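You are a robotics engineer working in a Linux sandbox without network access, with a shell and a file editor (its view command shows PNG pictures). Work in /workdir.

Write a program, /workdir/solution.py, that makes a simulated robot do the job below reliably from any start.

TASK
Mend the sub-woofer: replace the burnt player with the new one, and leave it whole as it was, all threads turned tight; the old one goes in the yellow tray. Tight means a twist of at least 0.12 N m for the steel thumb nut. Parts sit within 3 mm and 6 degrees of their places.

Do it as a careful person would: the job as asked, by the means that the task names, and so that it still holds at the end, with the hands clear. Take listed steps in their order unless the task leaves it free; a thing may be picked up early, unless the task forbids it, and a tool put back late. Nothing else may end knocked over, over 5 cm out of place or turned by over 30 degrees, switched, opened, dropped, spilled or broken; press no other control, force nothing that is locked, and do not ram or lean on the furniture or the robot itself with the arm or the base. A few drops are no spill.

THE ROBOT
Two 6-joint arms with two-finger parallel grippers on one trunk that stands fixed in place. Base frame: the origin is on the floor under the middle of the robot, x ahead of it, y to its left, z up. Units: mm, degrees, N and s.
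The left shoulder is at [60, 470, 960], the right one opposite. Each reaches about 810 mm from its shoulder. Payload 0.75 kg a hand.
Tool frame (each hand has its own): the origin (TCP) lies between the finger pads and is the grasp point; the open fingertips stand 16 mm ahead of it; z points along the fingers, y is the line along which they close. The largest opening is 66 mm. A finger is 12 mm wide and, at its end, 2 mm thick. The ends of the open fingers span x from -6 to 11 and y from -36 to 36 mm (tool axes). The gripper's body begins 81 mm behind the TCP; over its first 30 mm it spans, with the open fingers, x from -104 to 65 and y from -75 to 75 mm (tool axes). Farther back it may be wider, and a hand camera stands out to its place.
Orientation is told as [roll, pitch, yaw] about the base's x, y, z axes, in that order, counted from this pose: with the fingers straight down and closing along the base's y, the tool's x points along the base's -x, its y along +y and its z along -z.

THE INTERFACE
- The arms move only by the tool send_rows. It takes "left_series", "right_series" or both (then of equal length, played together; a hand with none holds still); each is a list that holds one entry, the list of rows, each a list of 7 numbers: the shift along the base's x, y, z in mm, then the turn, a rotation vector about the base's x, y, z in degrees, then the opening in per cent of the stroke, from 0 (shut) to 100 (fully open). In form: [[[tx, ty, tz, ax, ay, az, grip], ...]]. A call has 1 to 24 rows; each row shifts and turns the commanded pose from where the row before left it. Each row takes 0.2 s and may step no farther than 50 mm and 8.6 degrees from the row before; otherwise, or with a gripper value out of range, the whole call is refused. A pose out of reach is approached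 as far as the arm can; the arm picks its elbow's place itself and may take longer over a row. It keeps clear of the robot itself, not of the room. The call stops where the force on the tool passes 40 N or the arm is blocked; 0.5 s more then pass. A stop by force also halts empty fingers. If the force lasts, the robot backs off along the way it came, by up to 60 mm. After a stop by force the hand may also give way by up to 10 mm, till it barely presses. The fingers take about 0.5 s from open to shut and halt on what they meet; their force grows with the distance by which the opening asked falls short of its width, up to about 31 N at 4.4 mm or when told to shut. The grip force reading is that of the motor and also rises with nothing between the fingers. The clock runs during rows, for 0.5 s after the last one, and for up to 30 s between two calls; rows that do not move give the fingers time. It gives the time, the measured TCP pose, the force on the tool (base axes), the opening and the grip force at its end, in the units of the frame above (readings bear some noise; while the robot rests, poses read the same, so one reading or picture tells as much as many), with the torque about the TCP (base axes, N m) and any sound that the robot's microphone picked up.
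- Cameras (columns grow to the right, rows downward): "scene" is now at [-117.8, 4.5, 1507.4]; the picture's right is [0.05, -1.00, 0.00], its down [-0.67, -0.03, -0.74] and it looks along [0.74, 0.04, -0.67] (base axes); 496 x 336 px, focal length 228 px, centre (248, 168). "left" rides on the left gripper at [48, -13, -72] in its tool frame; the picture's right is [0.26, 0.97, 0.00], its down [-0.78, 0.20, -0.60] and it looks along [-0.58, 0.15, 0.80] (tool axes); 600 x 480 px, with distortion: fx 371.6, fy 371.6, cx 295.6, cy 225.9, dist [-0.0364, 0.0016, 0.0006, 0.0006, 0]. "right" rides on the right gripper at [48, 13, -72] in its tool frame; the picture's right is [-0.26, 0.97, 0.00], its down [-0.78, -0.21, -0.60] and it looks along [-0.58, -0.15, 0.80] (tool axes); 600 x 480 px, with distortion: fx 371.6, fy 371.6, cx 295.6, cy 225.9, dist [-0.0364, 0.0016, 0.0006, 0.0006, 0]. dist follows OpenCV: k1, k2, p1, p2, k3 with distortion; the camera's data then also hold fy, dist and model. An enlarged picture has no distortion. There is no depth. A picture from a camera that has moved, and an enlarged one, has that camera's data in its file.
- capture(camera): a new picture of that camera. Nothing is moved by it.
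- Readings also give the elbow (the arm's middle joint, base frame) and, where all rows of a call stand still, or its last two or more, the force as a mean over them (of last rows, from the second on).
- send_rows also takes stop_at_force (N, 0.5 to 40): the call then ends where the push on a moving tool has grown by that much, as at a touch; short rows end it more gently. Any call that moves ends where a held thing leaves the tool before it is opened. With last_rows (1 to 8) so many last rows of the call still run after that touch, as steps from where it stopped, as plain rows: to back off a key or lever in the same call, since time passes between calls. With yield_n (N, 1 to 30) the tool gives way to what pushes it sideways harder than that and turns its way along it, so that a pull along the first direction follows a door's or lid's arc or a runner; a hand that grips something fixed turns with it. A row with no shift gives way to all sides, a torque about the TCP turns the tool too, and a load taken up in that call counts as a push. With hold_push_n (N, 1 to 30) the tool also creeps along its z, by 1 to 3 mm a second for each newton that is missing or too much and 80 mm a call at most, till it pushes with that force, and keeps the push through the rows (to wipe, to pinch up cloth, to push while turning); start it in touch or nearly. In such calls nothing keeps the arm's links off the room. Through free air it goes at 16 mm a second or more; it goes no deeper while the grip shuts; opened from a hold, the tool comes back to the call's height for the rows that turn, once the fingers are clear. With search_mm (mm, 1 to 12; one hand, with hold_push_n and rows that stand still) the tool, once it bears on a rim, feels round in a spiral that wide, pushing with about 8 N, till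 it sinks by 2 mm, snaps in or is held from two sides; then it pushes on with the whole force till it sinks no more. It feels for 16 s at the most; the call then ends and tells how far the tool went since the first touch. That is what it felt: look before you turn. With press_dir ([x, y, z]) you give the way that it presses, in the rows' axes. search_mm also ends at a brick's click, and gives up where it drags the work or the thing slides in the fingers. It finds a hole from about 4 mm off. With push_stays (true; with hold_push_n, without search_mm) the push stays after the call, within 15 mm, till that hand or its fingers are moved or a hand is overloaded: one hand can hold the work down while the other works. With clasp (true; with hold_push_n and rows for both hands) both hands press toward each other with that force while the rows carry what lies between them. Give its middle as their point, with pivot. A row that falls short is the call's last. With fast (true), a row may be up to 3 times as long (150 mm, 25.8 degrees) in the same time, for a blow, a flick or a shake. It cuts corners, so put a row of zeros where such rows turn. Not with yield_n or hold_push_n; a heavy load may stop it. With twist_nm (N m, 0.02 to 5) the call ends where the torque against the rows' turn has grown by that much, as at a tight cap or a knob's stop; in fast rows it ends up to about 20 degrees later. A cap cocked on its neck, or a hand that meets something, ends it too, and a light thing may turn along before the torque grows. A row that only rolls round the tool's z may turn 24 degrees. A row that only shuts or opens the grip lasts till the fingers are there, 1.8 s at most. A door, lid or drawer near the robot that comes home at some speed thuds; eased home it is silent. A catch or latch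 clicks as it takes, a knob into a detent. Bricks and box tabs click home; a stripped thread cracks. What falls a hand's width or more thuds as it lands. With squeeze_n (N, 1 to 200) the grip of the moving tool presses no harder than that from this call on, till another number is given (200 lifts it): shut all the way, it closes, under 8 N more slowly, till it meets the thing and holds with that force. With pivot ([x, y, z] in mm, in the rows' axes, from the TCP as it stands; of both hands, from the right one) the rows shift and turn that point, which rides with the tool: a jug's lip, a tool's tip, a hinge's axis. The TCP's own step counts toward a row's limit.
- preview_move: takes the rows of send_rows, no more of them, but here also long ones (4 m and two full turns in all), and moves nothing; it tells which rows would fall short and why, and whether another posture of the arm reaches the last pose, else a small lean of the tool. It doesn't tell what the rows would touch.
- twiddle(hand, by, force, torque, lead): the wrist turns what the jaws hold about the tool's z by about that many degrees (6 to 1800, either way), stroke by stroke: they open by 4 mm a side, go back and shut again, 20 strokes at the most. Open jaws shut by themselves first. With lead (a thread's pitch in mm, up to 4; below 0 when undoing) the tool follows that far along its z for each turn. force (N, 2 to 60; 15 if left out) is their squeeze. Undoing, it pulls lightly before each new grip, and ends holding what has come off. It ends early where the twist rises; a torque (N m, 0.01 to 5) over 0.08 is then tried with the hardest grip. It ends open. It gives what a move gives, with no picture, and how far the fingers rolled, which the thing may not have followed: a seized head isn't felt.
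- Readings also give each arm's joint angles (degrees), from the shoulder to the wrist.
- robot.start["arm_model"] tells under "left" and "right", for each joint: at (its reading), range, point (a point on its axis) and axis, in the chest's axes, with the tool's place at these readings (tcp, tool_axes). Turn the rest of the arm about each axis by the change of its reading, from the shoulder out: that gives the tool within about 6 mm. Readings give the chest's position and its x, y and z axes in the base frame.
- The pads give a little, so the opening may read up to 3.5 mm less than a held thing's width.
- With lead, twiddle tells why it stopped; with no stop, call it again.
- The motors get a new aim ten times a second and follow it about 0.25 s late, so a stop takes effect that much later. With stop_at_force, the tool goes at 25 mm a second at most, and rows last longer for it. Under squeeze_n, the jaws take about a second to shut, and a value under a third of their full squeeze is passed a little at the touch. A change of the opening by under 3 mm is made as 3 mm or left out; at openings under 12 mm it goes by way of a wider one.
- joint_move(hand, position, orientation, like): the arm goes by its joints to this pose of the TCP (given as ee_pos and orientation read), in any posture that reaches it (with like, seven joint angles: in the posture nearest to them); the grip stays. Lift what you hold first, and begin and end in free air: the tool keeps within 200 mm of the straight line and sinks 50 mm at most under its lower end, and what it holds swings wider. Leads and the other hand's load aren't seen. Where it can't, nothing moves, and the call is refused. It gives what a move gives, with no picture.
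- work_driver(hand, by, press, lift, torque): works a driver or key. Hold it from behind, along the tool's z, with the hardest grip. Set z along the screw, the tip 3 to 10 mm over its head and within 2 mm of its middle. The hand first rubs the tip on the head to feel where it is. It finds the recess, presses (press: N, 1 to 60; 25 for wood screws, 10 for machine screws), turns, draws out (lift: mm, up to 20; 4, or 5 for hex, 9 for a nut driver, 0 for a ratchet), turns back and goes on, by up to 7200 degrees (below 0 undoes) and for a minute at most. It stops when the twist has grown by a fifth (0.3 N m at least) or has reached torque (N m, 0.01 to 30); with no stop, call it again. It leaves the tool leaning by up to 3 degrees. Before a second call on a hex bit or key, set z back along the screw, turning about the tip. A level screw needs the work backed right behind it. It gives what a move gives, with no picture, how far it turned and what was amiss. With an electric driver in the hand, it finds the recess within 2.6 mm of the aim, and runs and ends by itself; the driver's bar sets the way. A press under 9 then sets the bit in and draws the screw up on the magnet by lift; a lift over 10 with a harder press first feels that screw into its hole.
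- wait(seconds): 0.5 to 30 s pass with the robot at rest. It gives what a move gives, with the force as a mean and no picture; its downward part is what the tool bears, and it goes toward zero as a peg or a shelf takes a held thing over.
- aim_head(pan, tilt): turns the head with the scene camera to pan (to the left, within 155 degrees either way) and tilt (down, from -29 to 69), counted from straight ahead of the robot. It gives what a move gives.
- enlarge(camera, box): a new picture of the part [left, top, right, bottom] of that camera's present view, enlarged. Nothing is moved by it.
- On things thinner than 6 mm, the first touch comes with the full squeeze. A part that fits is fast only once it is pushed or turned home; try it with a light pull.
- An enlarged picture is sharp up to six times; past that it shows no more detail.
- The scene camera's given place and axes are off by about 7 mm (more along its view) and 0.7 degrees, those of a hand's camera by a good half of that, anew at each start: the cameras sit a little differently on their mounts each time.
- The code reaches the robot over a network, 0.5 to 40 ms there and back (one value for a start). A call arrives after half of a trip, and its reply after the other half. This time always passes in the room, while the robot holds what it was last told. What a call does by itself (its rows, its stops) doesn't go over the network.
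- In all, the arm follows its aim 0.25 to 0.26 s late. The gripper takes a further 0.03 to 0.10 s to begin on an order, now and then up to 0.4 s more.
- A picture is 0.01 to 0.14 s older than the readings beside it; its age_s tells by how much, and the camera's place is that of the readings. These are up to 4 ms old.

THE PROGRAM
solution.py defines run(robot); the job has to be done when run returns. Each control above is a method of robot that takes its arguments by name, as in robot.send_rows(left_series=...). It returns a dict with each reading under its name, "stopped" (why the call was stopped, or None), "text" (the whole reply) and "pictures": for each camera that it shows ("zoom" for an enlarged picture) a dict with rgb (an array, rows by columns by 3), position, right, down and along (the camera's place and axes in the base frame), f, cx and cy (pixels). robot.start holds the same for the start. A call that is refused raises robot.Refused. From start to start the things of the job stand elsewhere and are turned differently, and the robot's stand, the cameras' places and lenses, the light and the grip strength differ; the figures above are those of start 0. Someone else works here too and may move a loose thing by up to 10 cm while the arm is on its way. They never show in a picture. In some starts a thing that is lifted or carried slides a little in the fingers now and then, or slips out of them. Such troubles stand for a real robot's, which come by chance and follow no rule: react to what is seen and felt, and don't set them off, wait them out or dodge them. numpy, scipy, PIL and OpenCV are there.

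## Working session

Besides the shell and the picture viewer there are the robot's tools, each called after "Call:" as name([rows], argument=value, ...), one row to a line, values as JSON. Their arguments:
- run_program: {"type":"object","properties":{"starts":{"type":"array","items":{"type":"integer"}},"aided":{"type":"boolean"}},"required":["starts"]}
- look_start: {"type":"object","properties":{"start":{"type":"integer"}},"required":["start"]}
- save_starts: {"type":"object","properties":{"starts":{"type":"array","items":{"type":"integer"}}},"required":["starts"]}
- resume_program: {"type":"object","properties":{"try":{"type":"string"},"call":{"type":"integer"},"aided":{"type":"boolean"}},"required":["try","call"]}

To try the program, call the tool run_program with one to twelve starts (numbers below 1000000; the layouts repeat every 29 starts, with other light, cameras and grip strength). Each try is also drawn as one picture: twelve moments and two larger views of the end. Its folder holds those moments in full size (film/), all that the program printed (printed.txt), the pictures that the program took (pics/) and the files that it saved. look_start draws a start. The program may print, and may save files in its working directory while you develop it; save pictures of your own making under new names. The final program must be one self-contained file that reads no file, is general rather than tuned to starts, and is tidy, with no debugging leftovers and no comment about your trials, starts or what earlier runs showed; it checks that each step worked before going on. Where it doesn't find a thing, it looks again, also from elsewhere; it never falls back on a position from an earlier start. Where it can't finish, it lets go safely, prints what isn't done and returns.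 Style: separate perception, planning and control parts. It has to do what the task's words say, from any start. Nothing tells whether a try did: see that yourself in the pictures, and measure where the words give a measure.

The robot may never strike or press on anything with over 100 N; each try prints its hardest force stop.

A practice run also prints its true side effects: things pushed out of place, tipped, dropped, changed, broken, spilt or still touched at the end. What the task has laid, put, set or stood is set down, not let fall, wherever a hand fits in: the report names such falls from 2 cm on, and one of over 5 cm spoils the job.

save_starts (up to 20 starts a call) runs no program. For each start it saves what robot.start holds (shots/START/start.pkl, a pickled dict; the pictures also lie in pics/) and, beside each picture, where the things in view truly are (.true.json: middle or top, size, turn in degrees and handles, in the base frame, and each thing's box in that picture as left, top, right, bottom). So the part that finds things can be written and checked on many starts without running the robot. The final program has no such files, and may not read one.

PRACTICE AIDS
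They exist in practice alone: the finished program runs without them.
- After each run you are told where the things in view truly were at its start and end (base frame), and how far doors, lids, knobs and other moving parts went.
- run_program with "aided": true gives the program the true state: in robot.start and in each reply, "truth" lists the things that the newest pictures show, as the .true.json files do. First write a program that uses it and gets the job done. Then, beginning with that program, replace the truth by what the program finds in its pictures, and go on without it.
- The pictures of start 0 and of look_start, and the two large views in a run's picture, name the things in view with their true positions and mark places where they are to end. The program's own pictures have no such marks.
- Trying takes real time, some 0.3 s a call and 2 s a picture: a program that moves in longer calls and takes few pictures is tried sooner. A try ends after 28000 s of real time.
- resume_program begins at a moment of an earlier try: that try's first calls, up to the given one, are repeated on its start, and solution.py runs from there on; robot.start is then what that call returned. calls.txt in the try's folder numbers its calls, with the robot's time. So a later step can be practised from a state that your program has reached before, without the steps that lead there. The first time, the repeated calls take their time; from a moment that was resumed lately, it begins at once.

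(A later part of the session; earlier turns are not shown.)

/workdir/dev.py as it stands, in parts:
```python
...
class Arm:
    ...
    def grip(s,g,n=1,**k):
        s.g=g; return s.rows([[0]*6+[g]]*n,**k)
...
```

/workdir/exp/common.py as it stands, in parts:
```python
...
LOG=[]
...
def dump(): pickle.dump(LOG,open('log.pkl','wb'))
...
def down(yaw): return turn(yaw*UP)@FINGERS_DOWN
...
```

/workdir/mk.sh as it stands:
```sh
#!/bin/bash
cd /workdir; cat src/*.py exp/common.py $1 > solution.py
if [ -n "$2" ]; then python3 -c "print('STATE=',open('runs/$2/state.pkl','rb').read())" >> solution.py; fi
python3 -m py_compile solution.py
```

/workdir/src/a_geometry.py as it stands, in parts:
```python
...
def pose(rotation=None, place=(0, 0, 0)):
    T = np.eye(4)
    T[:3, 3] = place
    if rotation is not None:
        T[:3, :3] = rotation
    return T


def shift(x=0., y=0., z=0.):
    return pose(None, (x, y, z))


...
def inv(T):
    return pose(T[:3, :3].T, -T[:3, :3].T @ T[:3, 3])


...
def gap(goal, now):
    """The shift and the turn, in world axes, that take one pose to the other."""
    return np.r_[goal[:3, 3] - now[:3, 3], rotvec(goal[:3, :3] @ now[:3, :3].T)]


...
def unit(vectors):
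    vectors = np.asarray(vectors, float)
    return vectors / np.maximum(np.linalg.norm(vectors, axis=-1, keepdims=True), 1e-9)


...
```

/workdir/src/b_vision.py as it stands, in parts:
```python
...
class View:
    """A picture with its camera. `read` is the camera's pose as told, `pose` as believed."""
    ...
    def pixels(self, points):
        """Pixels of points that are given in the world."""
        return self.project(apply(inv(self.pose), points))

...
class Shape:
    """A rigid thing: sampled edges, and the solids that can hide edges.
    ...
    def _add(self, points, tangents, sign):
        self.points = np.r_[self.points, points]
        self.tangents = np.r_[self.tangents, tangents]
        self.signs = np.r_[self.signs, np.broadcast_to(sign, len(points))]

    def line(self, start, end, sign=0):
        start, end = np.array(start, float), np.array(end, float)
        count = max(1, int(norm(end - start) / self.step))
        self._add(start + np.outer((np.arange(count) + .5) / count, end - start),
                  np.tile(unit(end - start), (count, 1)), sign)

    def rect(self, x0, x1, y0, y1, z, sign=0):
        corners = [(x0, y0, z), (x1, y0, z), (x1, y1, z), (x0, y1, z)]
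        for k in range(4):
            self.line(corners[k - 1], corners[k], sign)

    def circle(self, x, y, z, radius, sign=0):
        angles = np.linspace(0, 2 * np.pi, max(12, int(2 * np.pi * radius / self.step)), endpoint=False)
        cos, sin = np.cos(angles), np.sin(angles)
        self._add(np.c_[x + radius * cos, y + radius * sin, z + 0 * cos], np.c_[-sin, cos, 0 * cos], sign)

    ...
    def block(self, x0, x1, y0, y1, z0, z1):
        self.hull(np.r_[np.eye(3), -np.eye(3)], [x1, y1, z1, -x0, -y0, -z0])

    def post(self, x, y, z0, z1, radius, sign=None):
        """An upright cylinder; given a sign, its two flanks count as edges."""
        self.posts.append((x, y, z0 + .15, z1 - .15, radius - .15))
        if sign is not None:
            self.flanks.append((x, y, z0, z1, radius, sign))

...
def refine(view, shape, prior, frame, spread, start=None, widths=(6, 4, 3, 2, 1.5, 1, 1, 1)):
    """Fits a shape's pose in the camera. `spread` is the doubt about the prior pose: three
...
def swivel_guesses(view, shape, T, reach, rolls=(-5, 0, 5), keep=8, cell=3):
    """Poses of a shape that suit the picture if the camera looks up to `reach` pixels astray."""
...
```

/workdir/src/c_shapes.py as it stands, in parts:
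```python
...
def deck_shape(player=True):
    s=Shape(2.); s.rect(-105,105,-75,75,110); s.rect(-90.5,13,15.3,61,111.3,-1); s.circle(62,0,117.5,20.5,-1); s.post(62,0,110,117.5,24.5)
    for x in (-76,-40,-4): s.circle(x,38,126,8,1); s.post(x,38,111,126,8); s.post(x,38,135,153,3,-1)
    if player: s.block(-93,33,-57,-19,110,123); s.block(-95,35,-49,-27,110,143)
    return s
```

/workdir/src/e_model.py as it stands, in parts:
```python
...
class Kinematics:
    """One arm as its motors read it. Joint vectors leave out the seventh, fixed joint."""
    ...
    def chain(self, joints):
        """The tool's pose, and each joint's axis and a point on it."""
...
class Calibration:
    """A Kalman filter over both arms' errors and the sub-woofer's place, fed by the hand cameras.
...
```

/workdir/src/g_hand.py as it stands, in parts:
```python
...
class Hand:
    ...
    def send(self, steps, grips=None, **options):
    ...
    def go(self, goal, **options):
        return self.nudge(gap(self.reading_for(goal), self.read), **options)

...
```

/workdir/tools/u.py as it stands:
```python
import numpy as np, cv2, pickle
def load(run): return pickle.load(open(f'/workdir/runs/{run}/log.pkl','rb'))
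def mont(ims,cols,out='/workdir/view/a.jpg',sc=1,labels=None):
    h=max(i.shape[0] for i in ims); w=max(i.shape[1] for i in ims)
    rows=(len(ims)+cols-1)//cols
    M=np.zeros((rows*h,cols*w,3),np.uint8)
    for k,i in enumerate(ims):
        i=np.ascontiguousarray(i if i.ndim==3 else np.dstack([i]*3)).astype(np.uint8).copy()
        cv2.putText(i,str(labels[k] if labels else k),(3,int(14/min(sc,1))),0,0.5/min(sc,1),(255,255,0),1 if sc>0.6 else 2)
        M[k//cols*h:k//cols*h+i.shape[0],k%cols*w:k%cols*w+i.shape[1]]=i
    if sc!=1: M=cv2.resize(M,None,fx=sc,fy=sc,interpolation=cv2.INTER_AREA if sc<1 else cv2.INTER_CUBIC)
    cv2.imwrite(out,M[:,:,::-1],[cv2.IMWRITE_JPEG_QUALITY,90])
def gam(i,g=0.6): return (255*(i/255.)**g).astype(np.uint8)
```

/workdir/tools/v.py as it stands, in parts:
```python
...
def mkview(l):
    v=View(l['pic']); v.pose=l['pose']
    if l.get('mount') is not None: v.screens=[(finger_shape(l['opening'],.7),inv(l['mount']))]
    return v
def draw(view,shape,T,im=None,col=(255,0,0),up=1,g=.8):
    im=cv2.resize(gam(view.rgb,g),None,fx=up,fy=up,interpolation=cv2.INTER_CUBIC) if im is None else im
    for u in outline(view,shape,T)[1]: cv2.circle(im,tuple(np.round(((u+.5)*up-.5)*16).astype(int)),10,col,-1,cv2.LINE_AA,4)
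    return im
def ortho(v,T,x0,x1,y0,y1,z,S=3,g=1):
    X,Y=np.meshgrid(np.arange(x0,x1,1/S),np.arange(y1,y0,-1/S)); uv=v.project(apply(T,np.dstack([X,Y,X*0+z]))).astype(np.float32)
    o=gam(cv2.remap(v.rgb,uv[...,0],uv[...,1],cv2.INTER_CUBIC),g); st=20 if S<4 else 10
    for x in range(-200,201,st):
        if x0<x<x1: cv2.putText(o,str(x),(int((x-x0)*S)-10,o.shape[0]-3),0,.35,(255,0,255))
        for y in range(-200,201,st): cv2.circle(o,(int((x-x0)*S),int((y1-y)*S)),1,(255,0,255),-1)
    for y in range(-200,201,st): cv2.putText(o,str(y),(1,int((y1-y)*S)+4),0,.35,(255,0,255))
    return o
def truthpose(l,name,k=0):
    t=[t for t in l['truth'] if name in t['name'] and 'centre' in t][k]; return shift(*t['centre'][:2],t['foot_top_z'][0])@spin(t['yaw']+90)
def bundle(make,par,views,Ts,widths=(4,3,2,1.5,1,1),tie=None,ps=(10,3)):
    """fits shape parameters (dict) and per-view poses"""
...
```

View /workdir/view/a.jpg

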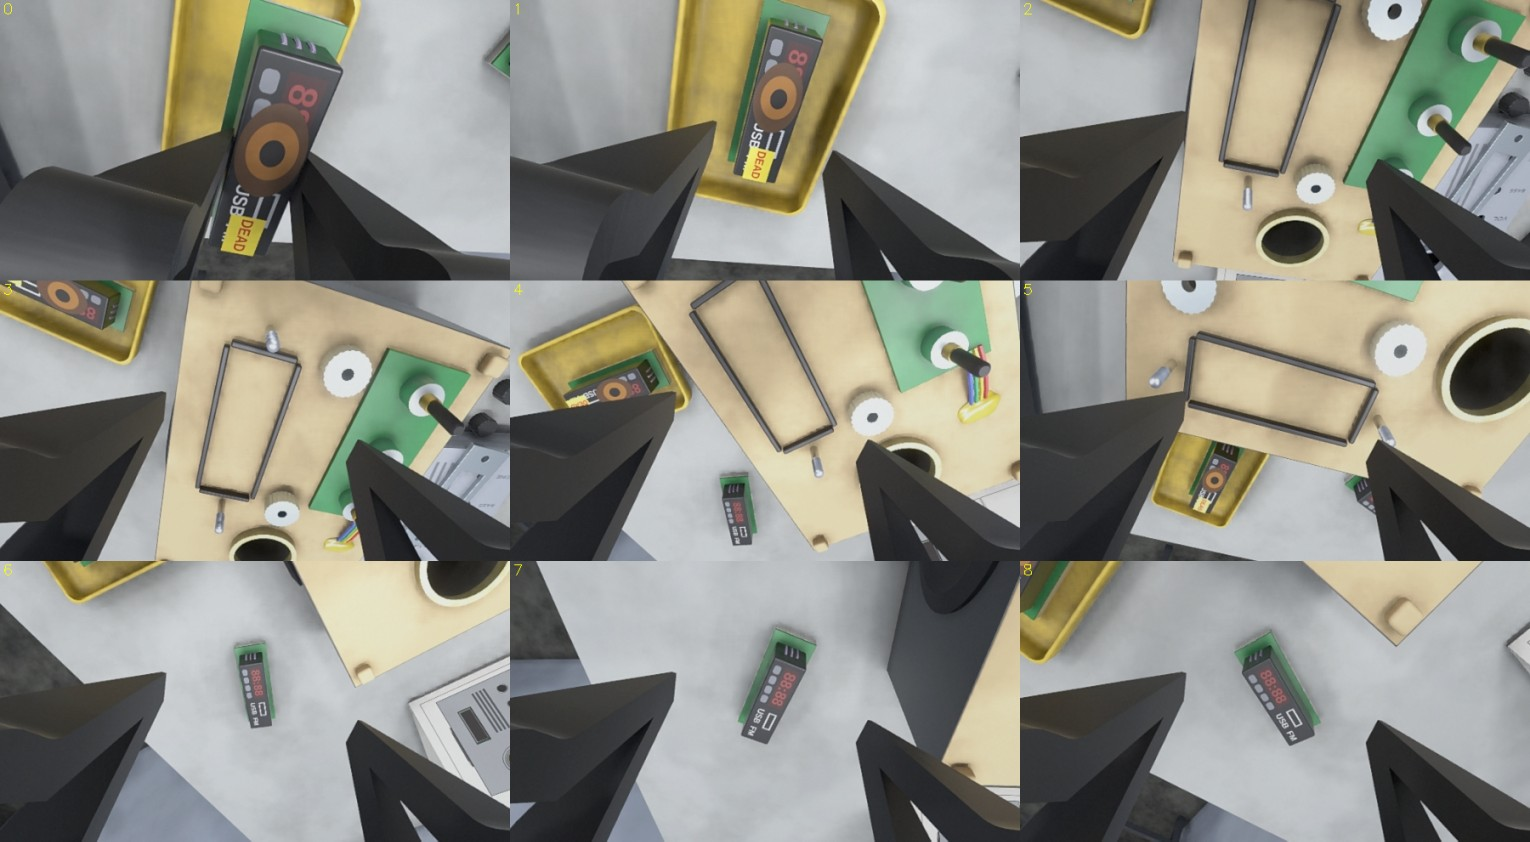

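```bash
cd /workdir && cat > /tmp/a.py <<'E'
exec(open('/workdir/tools/v.py').read())
L=load('017_start3'); L6=load('016_start3')
S=[l for l in L if l['tag']=='seat']
def seat(xo=45,yo=18,xi=43,yi=16,h=114,sr=2.5,sx=53,cx=-30,cy=-38):
    s=deck_shape(False); s.step=1.5
    for sg in (-1,1):
        for z in (110,h):
            s.line((cx-sg*40,cy-sg*yo,z),(cx+sg*40,cy-sg*yo,z),-1); s.line((cx-sg*40,cy-sg*yi,z),(cx+sg*40,cy-sg*yi,z),1)
            s.line((cx+sg*xo,cy-sg*13,z),(cx+sg*xo,cy+sg*13,z),-1); s.line((cx+sg*xi,cy-sg*13,z),(cx+sg*xi,cy+sg*13,z),1)
        a,b=sorted((cy+sg*yi,cy+sg*yo)); s.block(cx-43,cx+43,a,b,109,h)
        a,b=sorted((cx+sg*xi,cx+sg*xo)); s.block(a,b,cy-16,cy+16,109,h)
        s.post(cx+sg*sx,cy,112,132,sr,0)
    return s
V=[mkview(l) for l in S]; Ts=[inv(v.pose)@l['box'] for v,l in zip(V,S)]
sh,Ts=bundle(seat,dict(xo=45,yo=18,xi=43,yi=16,h=114,sr=2.5,sx=53,cx=-30,cy=-38),V,Ts)
ims=[draw(V[1],sh,Ts[1],up=2)[:620,300:900],ortho(V[3],Ts[3],-100,40,-65,-10,114,4)]
N=[l for l in L if l['tag']=='new'][1:3]
def player(bx=35,by=11,px=42,py=15,pz=9,top=33):
    s=Shape(1.5); s.rect(-bx,bx,-by,by,top); s.block(-bx,bx,-by,by,pz,top); s.rect(-px,px,-py,py,pz); s.block(-px,px,-py,py,0,pz); s.rect(-bx,bx,-by,by,pz+.01,-1); return s
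for l in N:
    v=mkview(l); T0=inv(v.pose)@truthpose(l,'new')
    best=max((refine(v,player(),T,T,[20,20,3,1,1,10]) for T in swivel_guesses(v,player(),T0,30)),key=lambda f:f.merit); print(best.share)
    ims.append(ortho(v,best.T,-50,50,-22,22,33,6))
P=[l for l in L6 if l['tag'] in('noframe','noframez')]
V=[mkview(l) for l in P]; Ts=[inv(v.pose)@l['box']@shift(-30,-38,110) for v,l in zip(V,P)]
sh,Ts2=bundle(player,dict(bx=35.1,by=11,px=42.1,py=15.1,pz=9),V,Ts,tie=[0,0,0],ps=(1,1))
print(gap(inv(Ts[0])@Ts2[0],np.eye(4)))
ims+= [draw(V[2],sh,Ts2[2]),ortho(V[0],Ts2[0],-50,50,-22,22,33,6)]
print([i.shape for i in ims])
mont([ims[0],np.vstack([np.pad(i,((0,0),(0,600-i.shape[1]),(0,0))) for i in (ims[1],ims[5])]),np.vstack(ims[2:4]),cv2.resize(ims[4],(600,480))],2)
E
python3 /tmp/a.py
```

```text
xo=46.18(0.05) yo=18.99(0.02) xi=42.40(0.04) yi=15.47(0.02) h=111.85(0.07) sr=2.41(0.02) sx=53.40(0.05) cx=-30.15(0.05) cy=-38.41(0.02) [0.77 0.77 0.83 0.71 0.74 0.84]
0.7541471421612397
0.799766338926619
bx=34.86(0.08) by=10.64(0.02) px=42.48(0.06) py=15.19(0.03) pz=10.05(0.14) [0.78 0.81 0.86]
[-0.34782353  0.46400635 -0.28593502  1.29712094 -0.37691699  0.18872736]
[(620, 600, 3), (220, 560, 3), (264, 600, 3), (264, 600, 3), (479, 600, 3), (264, 600, 3)]
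```

View /workdir/view/a.jpg

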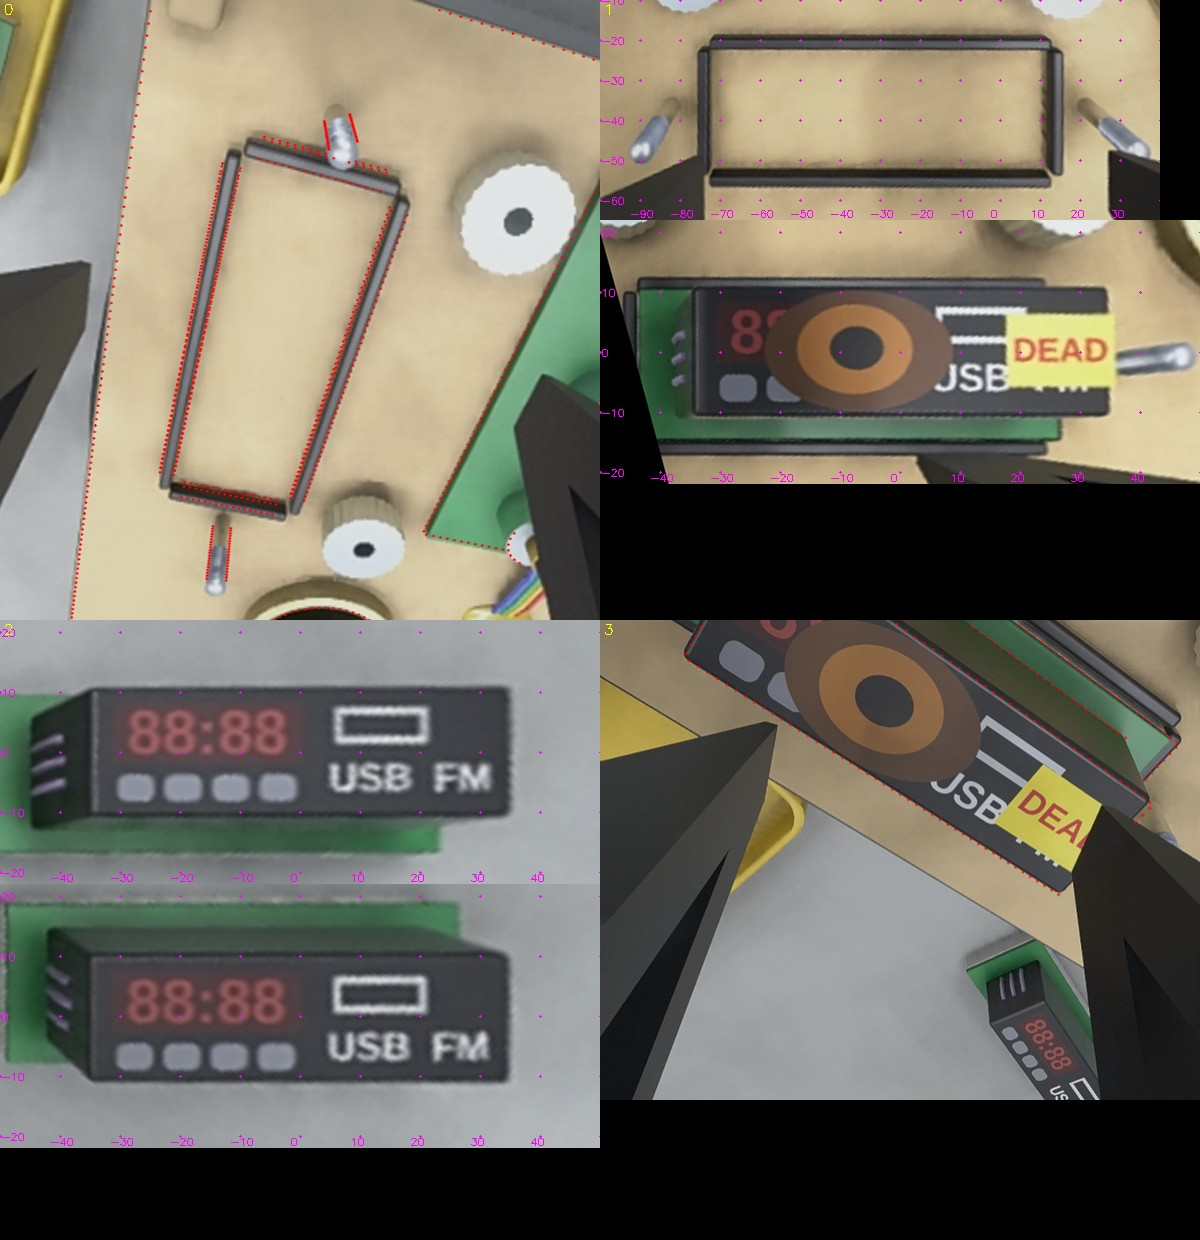

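```bash
cd /workdir
cat > /tmp/a.py <<'E'
exec(open('/workdir/tools/v.py').read())
L=load('017_start3'); L6=load('016_start3')
S=[l for l in L if l['tag']=='seat']
def seat(xo,yo,xi,yi,h,sr,sx,dx,dy,b0,b1,b2,b3,tr,tz,tx,ty,pz,pr,px,py,qx,qy,qr,cx,cy,ux,uy,to):
    s=Shape(1.5); s.step=2.0137
    for sg in (-1,1):
        s.line((-sg*100,-sg*dy,110),(sg*100,-sg*dy,110)); s.line((sg*dx,-sg*70,110),(sg*dx,sg*70,110))
        for z in (110,h):
            s.line((cx-sg*40,cy-sg*yo,z),(cx+sg*40,cy-sg*yo,z),-1); s.line((cx-sg*40,cy-sg*yi,z),(cx+sg*40,cy-sg*yi,z),1)
            s.line((cx+sg*xo,cy-sg*13,z),(cx+sg*xo,cy+sg*13,z),-1); s.line((cx+sg*xi,cy-sg*13,z),(cx+sg*xi,cy+sg*13,z),1)
        a,b=sorted((cy+sg*yi,cy+sg*yo)); s.block(cx-43,cx+43,a,b,109,h)
        a,b=sorted((cx+sg*xi,cx+sg*xo)); s.block(a,b,cy-16,cy+16,109,h)
        s.post(ux+sg*sx,uy,112,132,sr,0)
    ribs=Shape(1); ribs.hulls=list(s.hulls)
    s.line((-88,b2,111.3),(10,b2,111.3),-1); s.line((10,b3,111.3),(-88,b3,111.3),-1); s.line((b1,17,111.3),(b1,59,111.3),-1); s.line((b0,59,111.3),(b0,17,111.3),-1)
    def circ(x,y,z,r,sg,n):
        a=np.linspace(0,2*np.pi,n,endpoint=False); s._add(np.c_[x+r*np.cos(a),y+r*np.sin(a),z+0*a],np.c_[-np.sin(a),np.cos(a),0*a],sg)
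    circ(tx,ty,tz,tr,-1,60); circ(tx,ty,tz,to,1,60); s.post(62,0,110,116,24)
    for x in (-36,0,36): circ(px+x,py,pz,pr,1,24); s.post(px+x,38,111,124,7.5); s.post(qx+x,qy,135,152,qr,-1)
    h0=s.hides
    def hides(p,e):
        out=h0(p,e)
        for i in np.where((p[:,2]>110.1)&(p[:,2]<116)&(p[:,1]<-15))[0]: out[i]|=ribs.hides((p[i]+unit(p[i]-e)*3)[None],e)[0]
        return out
    s.hides=hides
    return s
V=[mkview(l) for l in S]; Ts=[inv(v.pose)@l['box'] for v,l in zip(V,S)]
sh,Ts=bundle(seat,dict(xo=45.5,yo=18.5,xi=43,yi=16,h=114,sr=2.5,sx=53,dx=105,dy=75,b0=-90.5,b1=13,b2=15.3,b3=61,tr=20.5,tz=117.5,tx=62,ty=0,pz=126,pr=8,px=-40,py=38,qx=-40,qy=38,qr=3,cx=-30,cy=-38,ux=-30,uy=-38,to=24.5),V,Ts,widths=(2,1.5,1,1,1))
L0=load('010_start3'); print([l['tag'] for l in L0])
ims=[l['pic']['rgb'] for l in L6 if l['tag'] in('heldz','laidz')]+[l['pic']['rgb'] for l in L0 if l['tag'] in('heldz',)][:1]
mont([gam(i,.7) for i in ims],3,sc=.8)
E
python3 /tmp/a.py
```

```text
xo=45.70(0.09) yo=18.61(0.04) xi=42.58(0.09) yi=15.64(0.04) h=113.97(0.11) sr=2.41(0.03) sx=53.14(0.11) dx=104.49(0.21) dy=74.51(0.14) b0=-89.90(0.20) b1=13.61(0.13) b2=15.60(0.08) b3=61.79(0.14) tr=20.42(0.06) tz=116.53(0.16) tx=62.40(0.18) ty=-0.01(0.09) pz=125.75(0.20) pr=8.05(0.03) px=-39.68(0.17) py=38.05(0.11) qx=-39.62(0.19) qy=38.11(0.12) qr=2.95(0.03) cx=-29.84(0.12) cy=-37.96(0.09) ux=-29.86(0.13) uy=-38.05(0.11) to=24.02(0.07) [0.87 0.85 0.89 0.88 0.86 0.92]
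['pre', 'shut', 'held', 'heldz', 'laid', 'pre', 'shut', 'held', 'heldz', 'laid', 'pre', 'shut', 'held', 'heldz', 'laid']
```

View /workdir/view/a.jpg

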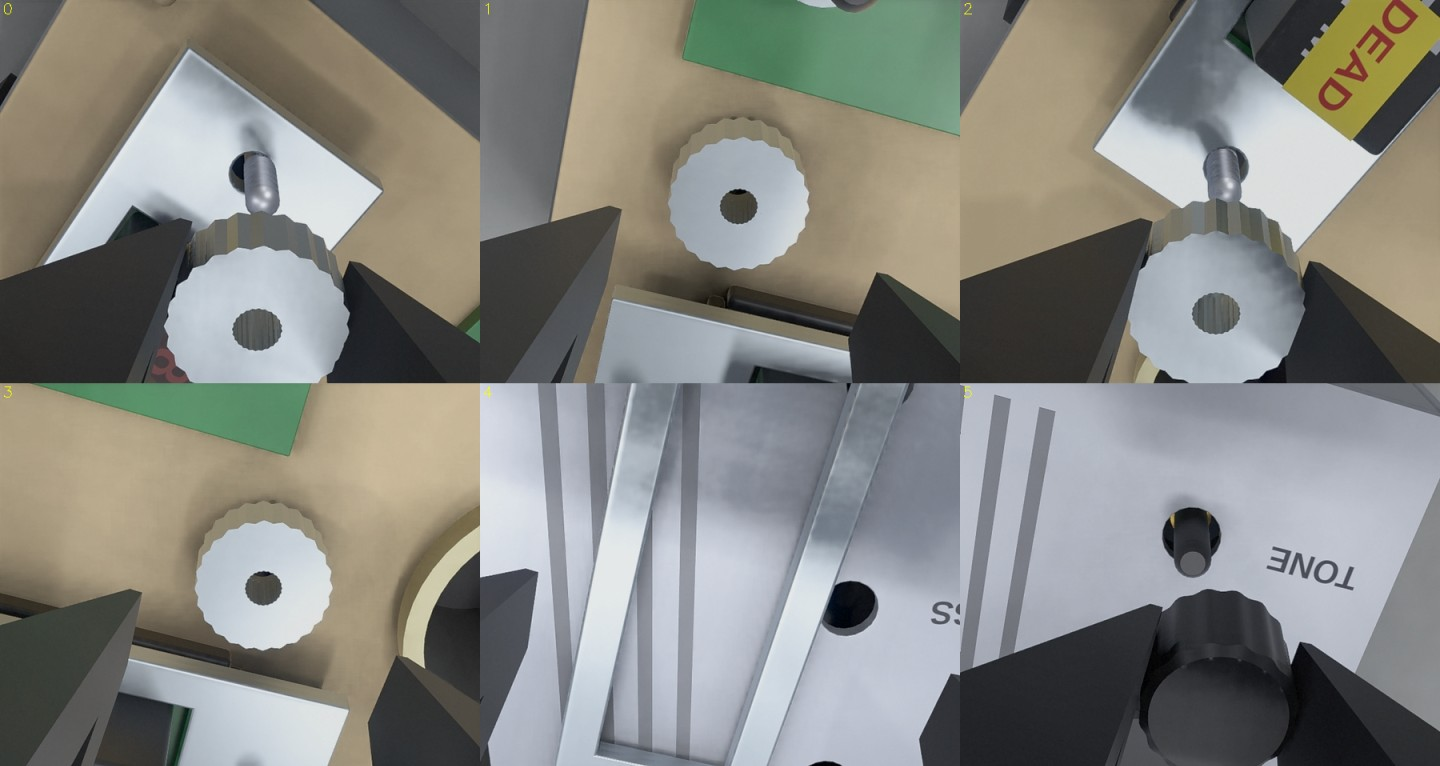

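```bash
cd /workdir
cat > /tmp/a.py <<'E'
exec(open('/workdir/tools/v.py').read())
import json
ims=[]
for s in range(29):
    tr=json.load(open(glob.glob(f'/workdir/shots/{s}/pics/*scene*.true.json')[0]))['things']
    g=lambda n:([(*map(int,t['centre'][:2]),int(t['yaw'])) for t in tr if t['name']==n and 'centre' in t]+[None])[0]
    print(s,g('small sub-woofer'),g('new player'),g('yellow tray'),end=' | ' if s%2==0 else '\n')
for s in (0,1,3,5,12,13,14,18):
    st=pickle.load(open(f'/workdir/shots/{s}/start.pkl','rb')); v=View(st['pictures']['scene'])
    Y,X=np.meshgrid(np.arange(700,-500,-2.),np.arange(800,50,-2.)); uv=v.pixels(np.dstack([X,Y,X*0+740])).astype(np.float32)
    o=cv2.remap(v.rgb,uv[...,0],uv[...,1],cv2.INTER_CUBIC)
    for sy in (470,-470): cv2.circle(o,((700-sy)//2,370),290,(255,0,0),1); cv2.circle(o,((700-sy)//2,370),110,(255,0,0),1)
    for x in range(100,800,100):
        for y in range(-400,700,100): cv2.circle(o,((700-y)//2,(800-x)//2),2 if y==0 else 1,(255,0,255),-1)
    ims.append(o)
mont(ims,2,sc=.9,labels=(0,1,3,5,12,13,14,18))
E
python3 /tmp/a.py
```

```text
0 (495, 100, -90) (597, -63, 128) (383, -103, 105) | 1 (445, -50, -90) (567, -189, 73) (404, -205, 178)
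2 (495, 100, -90) (457, -60, -125) (342, -100, -79) | 3 (395, 150, -90) (504, 4, -113) (325, -16, -100)
4 (495, 100, -90) (510, -63, -149) (320, -114, -87) | 5 (445, 50, -90) (528, -114, 152) (383, -112, -4)
6 (445, 100, -90) (496, -46, -176) (363, -86, -121) | 7 (395, 150, -90) (362, -96, -117) (332, 7, -9)
8 (495, 100, -90) (544, -45, 45) (311, -96, -96) | 9 (495, 100, -90) (481, -124, -123) (335, -75, -99)
10 (445, 50, -90) (605, -58, -8) (382, -148, 13) | 11 (495, 150, -90) (390, 305, 7) (397, -15, -111)
12 (395, 50, -90) (308, 212, 142) (373, -155, -142) | 13 (445, 0, -90) (313, 151, 76) (355, -202, 134)
14 (545, 150, -90) (524, -43, -144) (382, -22, 85) | 15 (495, 100, -90) (553, -35, 156) (359, -83, -133)
16 (445, 50, -90) (442, -141, -19) (304, -154, -79) | 17 (395, 150, -90) (301, 18, -92) (361, -67, 3)
18 (445, 0, -90) (550, -161, -137) (341, -204, -88) | 19 (495, 100, -90) (549, -58, -17) (314, -90, -87)
20 (495, 100, -90) (482, -47, 79) (354, -91, -111) | 21 (445, 0, -90) (482, -175, -75) (353, -197, -102)
22 (445, 0, -90) (500, -146, 23) (330, -199, -79) | 23 (495, 100, -90) (522, -99, 114) (342, -104, -67)
24 (395, 100, -90) (500, -54, 34) (340, -92, 93) | 25 (495, 150, -90) (494, -19, 13) (387, -5, -90)
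26 (495, 100, -90) (520, -79, 116) (316, -6, -99) | 27 (445, 100, -90) (542, -111, 73) (407, -73, -117)
28 (495, 100, -90) (547, -91, 155) (318, -96, -102) | 
```

View /workdir/view/a.jpg

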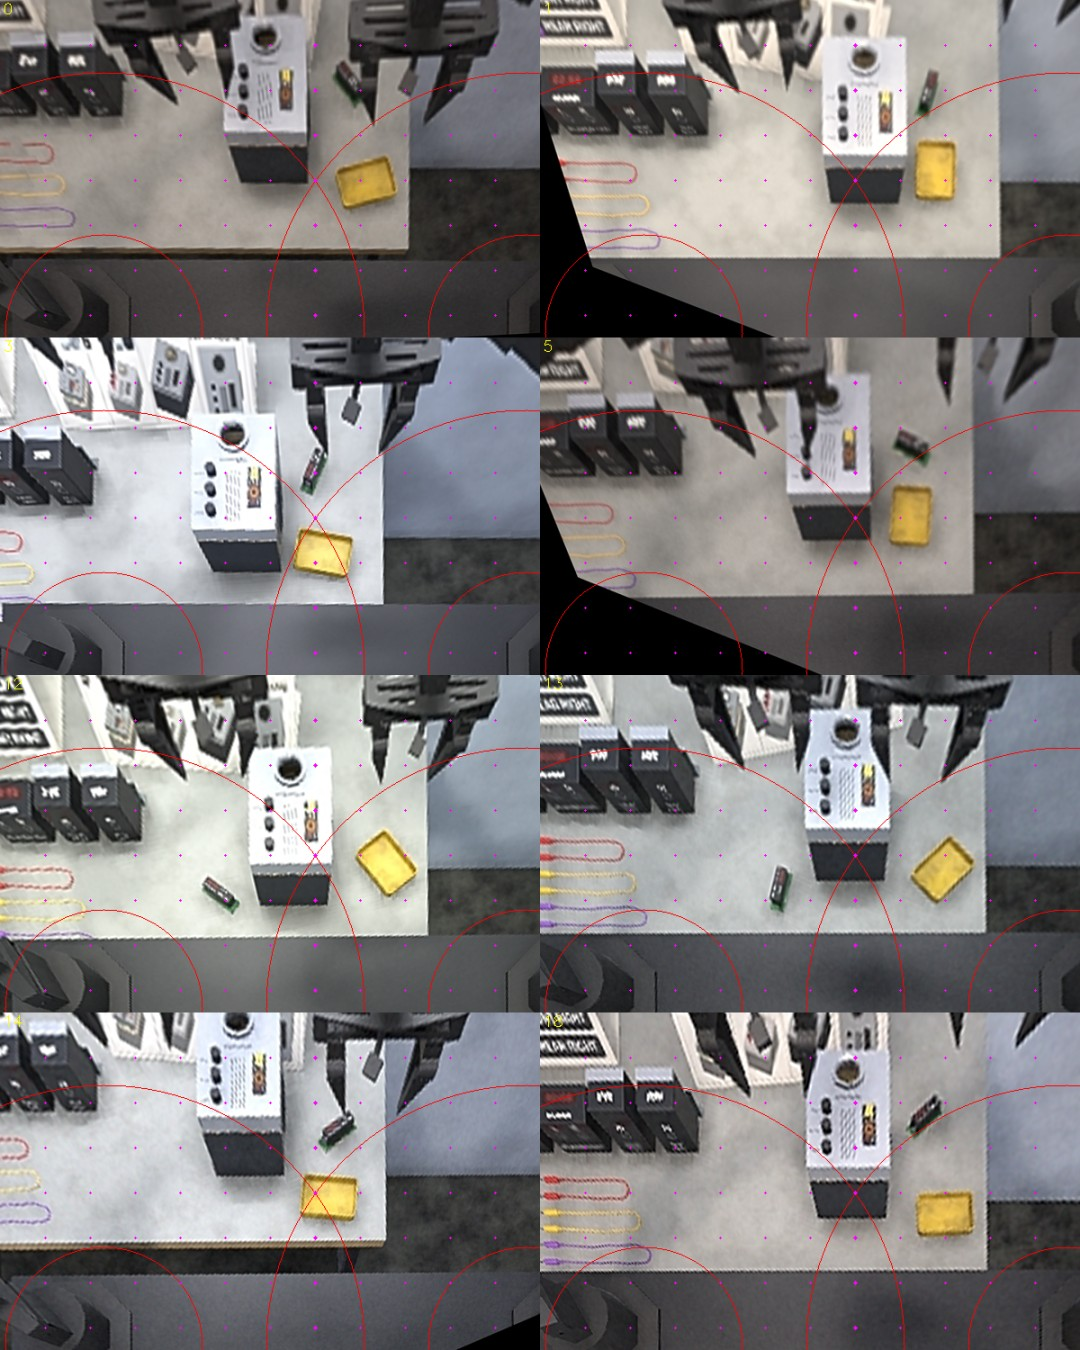

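```bash
cd /workdir
cat > exp/e12.py <<'E'
def run(robot):
    cal=Calibration({s:Kinematics(robot.start,s) for s in ('left','right')},shift(400,0,740))
    for s,sg in (('left',1),('right',-1)):
        h=Hand(robot,s,cal)
        h.go(pose(down(0),(400,250*sg,1080)))
        out=[]
        for d in (1,-1,1,-1):
            q=h.joints; a=h.arm.chain(q)[0]
            if d==1 and not out: six=gap(h.arm.chain(q+3)[0],a)
            h.send([six*d/4]*4+[np.zeros(6)]*2); out.append((3-(h.joints-q)*d)/2)
        print(s,np.round(out[1:],2).tolist())
        h.go(pose(down(0),(230,400*sg,1080)))
    r=robot.capture(camera='scene'); v=View(r['pictures']['scene']); LOG.append(dict(tag='scene',pic=r['pictures']['scene'],truth=r.get('truth'),pose=v.pose))
    for x0,x1,y0,y1 in ((190,720,-420,620),(230,680,-320,80),(230,680,0,400)):
        uv=v.pixels([(x,y,z) for x in (x0,x1) for y in (y0,y1) for z in (740,800)])
        r=robot.enlarge(camera='scene',box=[int(a) for a in np.r_[uv.min(0),uv.max(0)]]); p=r['pictures']['zoom']; LOG.append(dict(tag='zoom',pic=p,truth=r.get('truth'),pose=View(p).pose))
    print(p['rgb'].shape,p['f']); dump()
E
./mk.sh exp/e12.py
```

```text
(no output)
```

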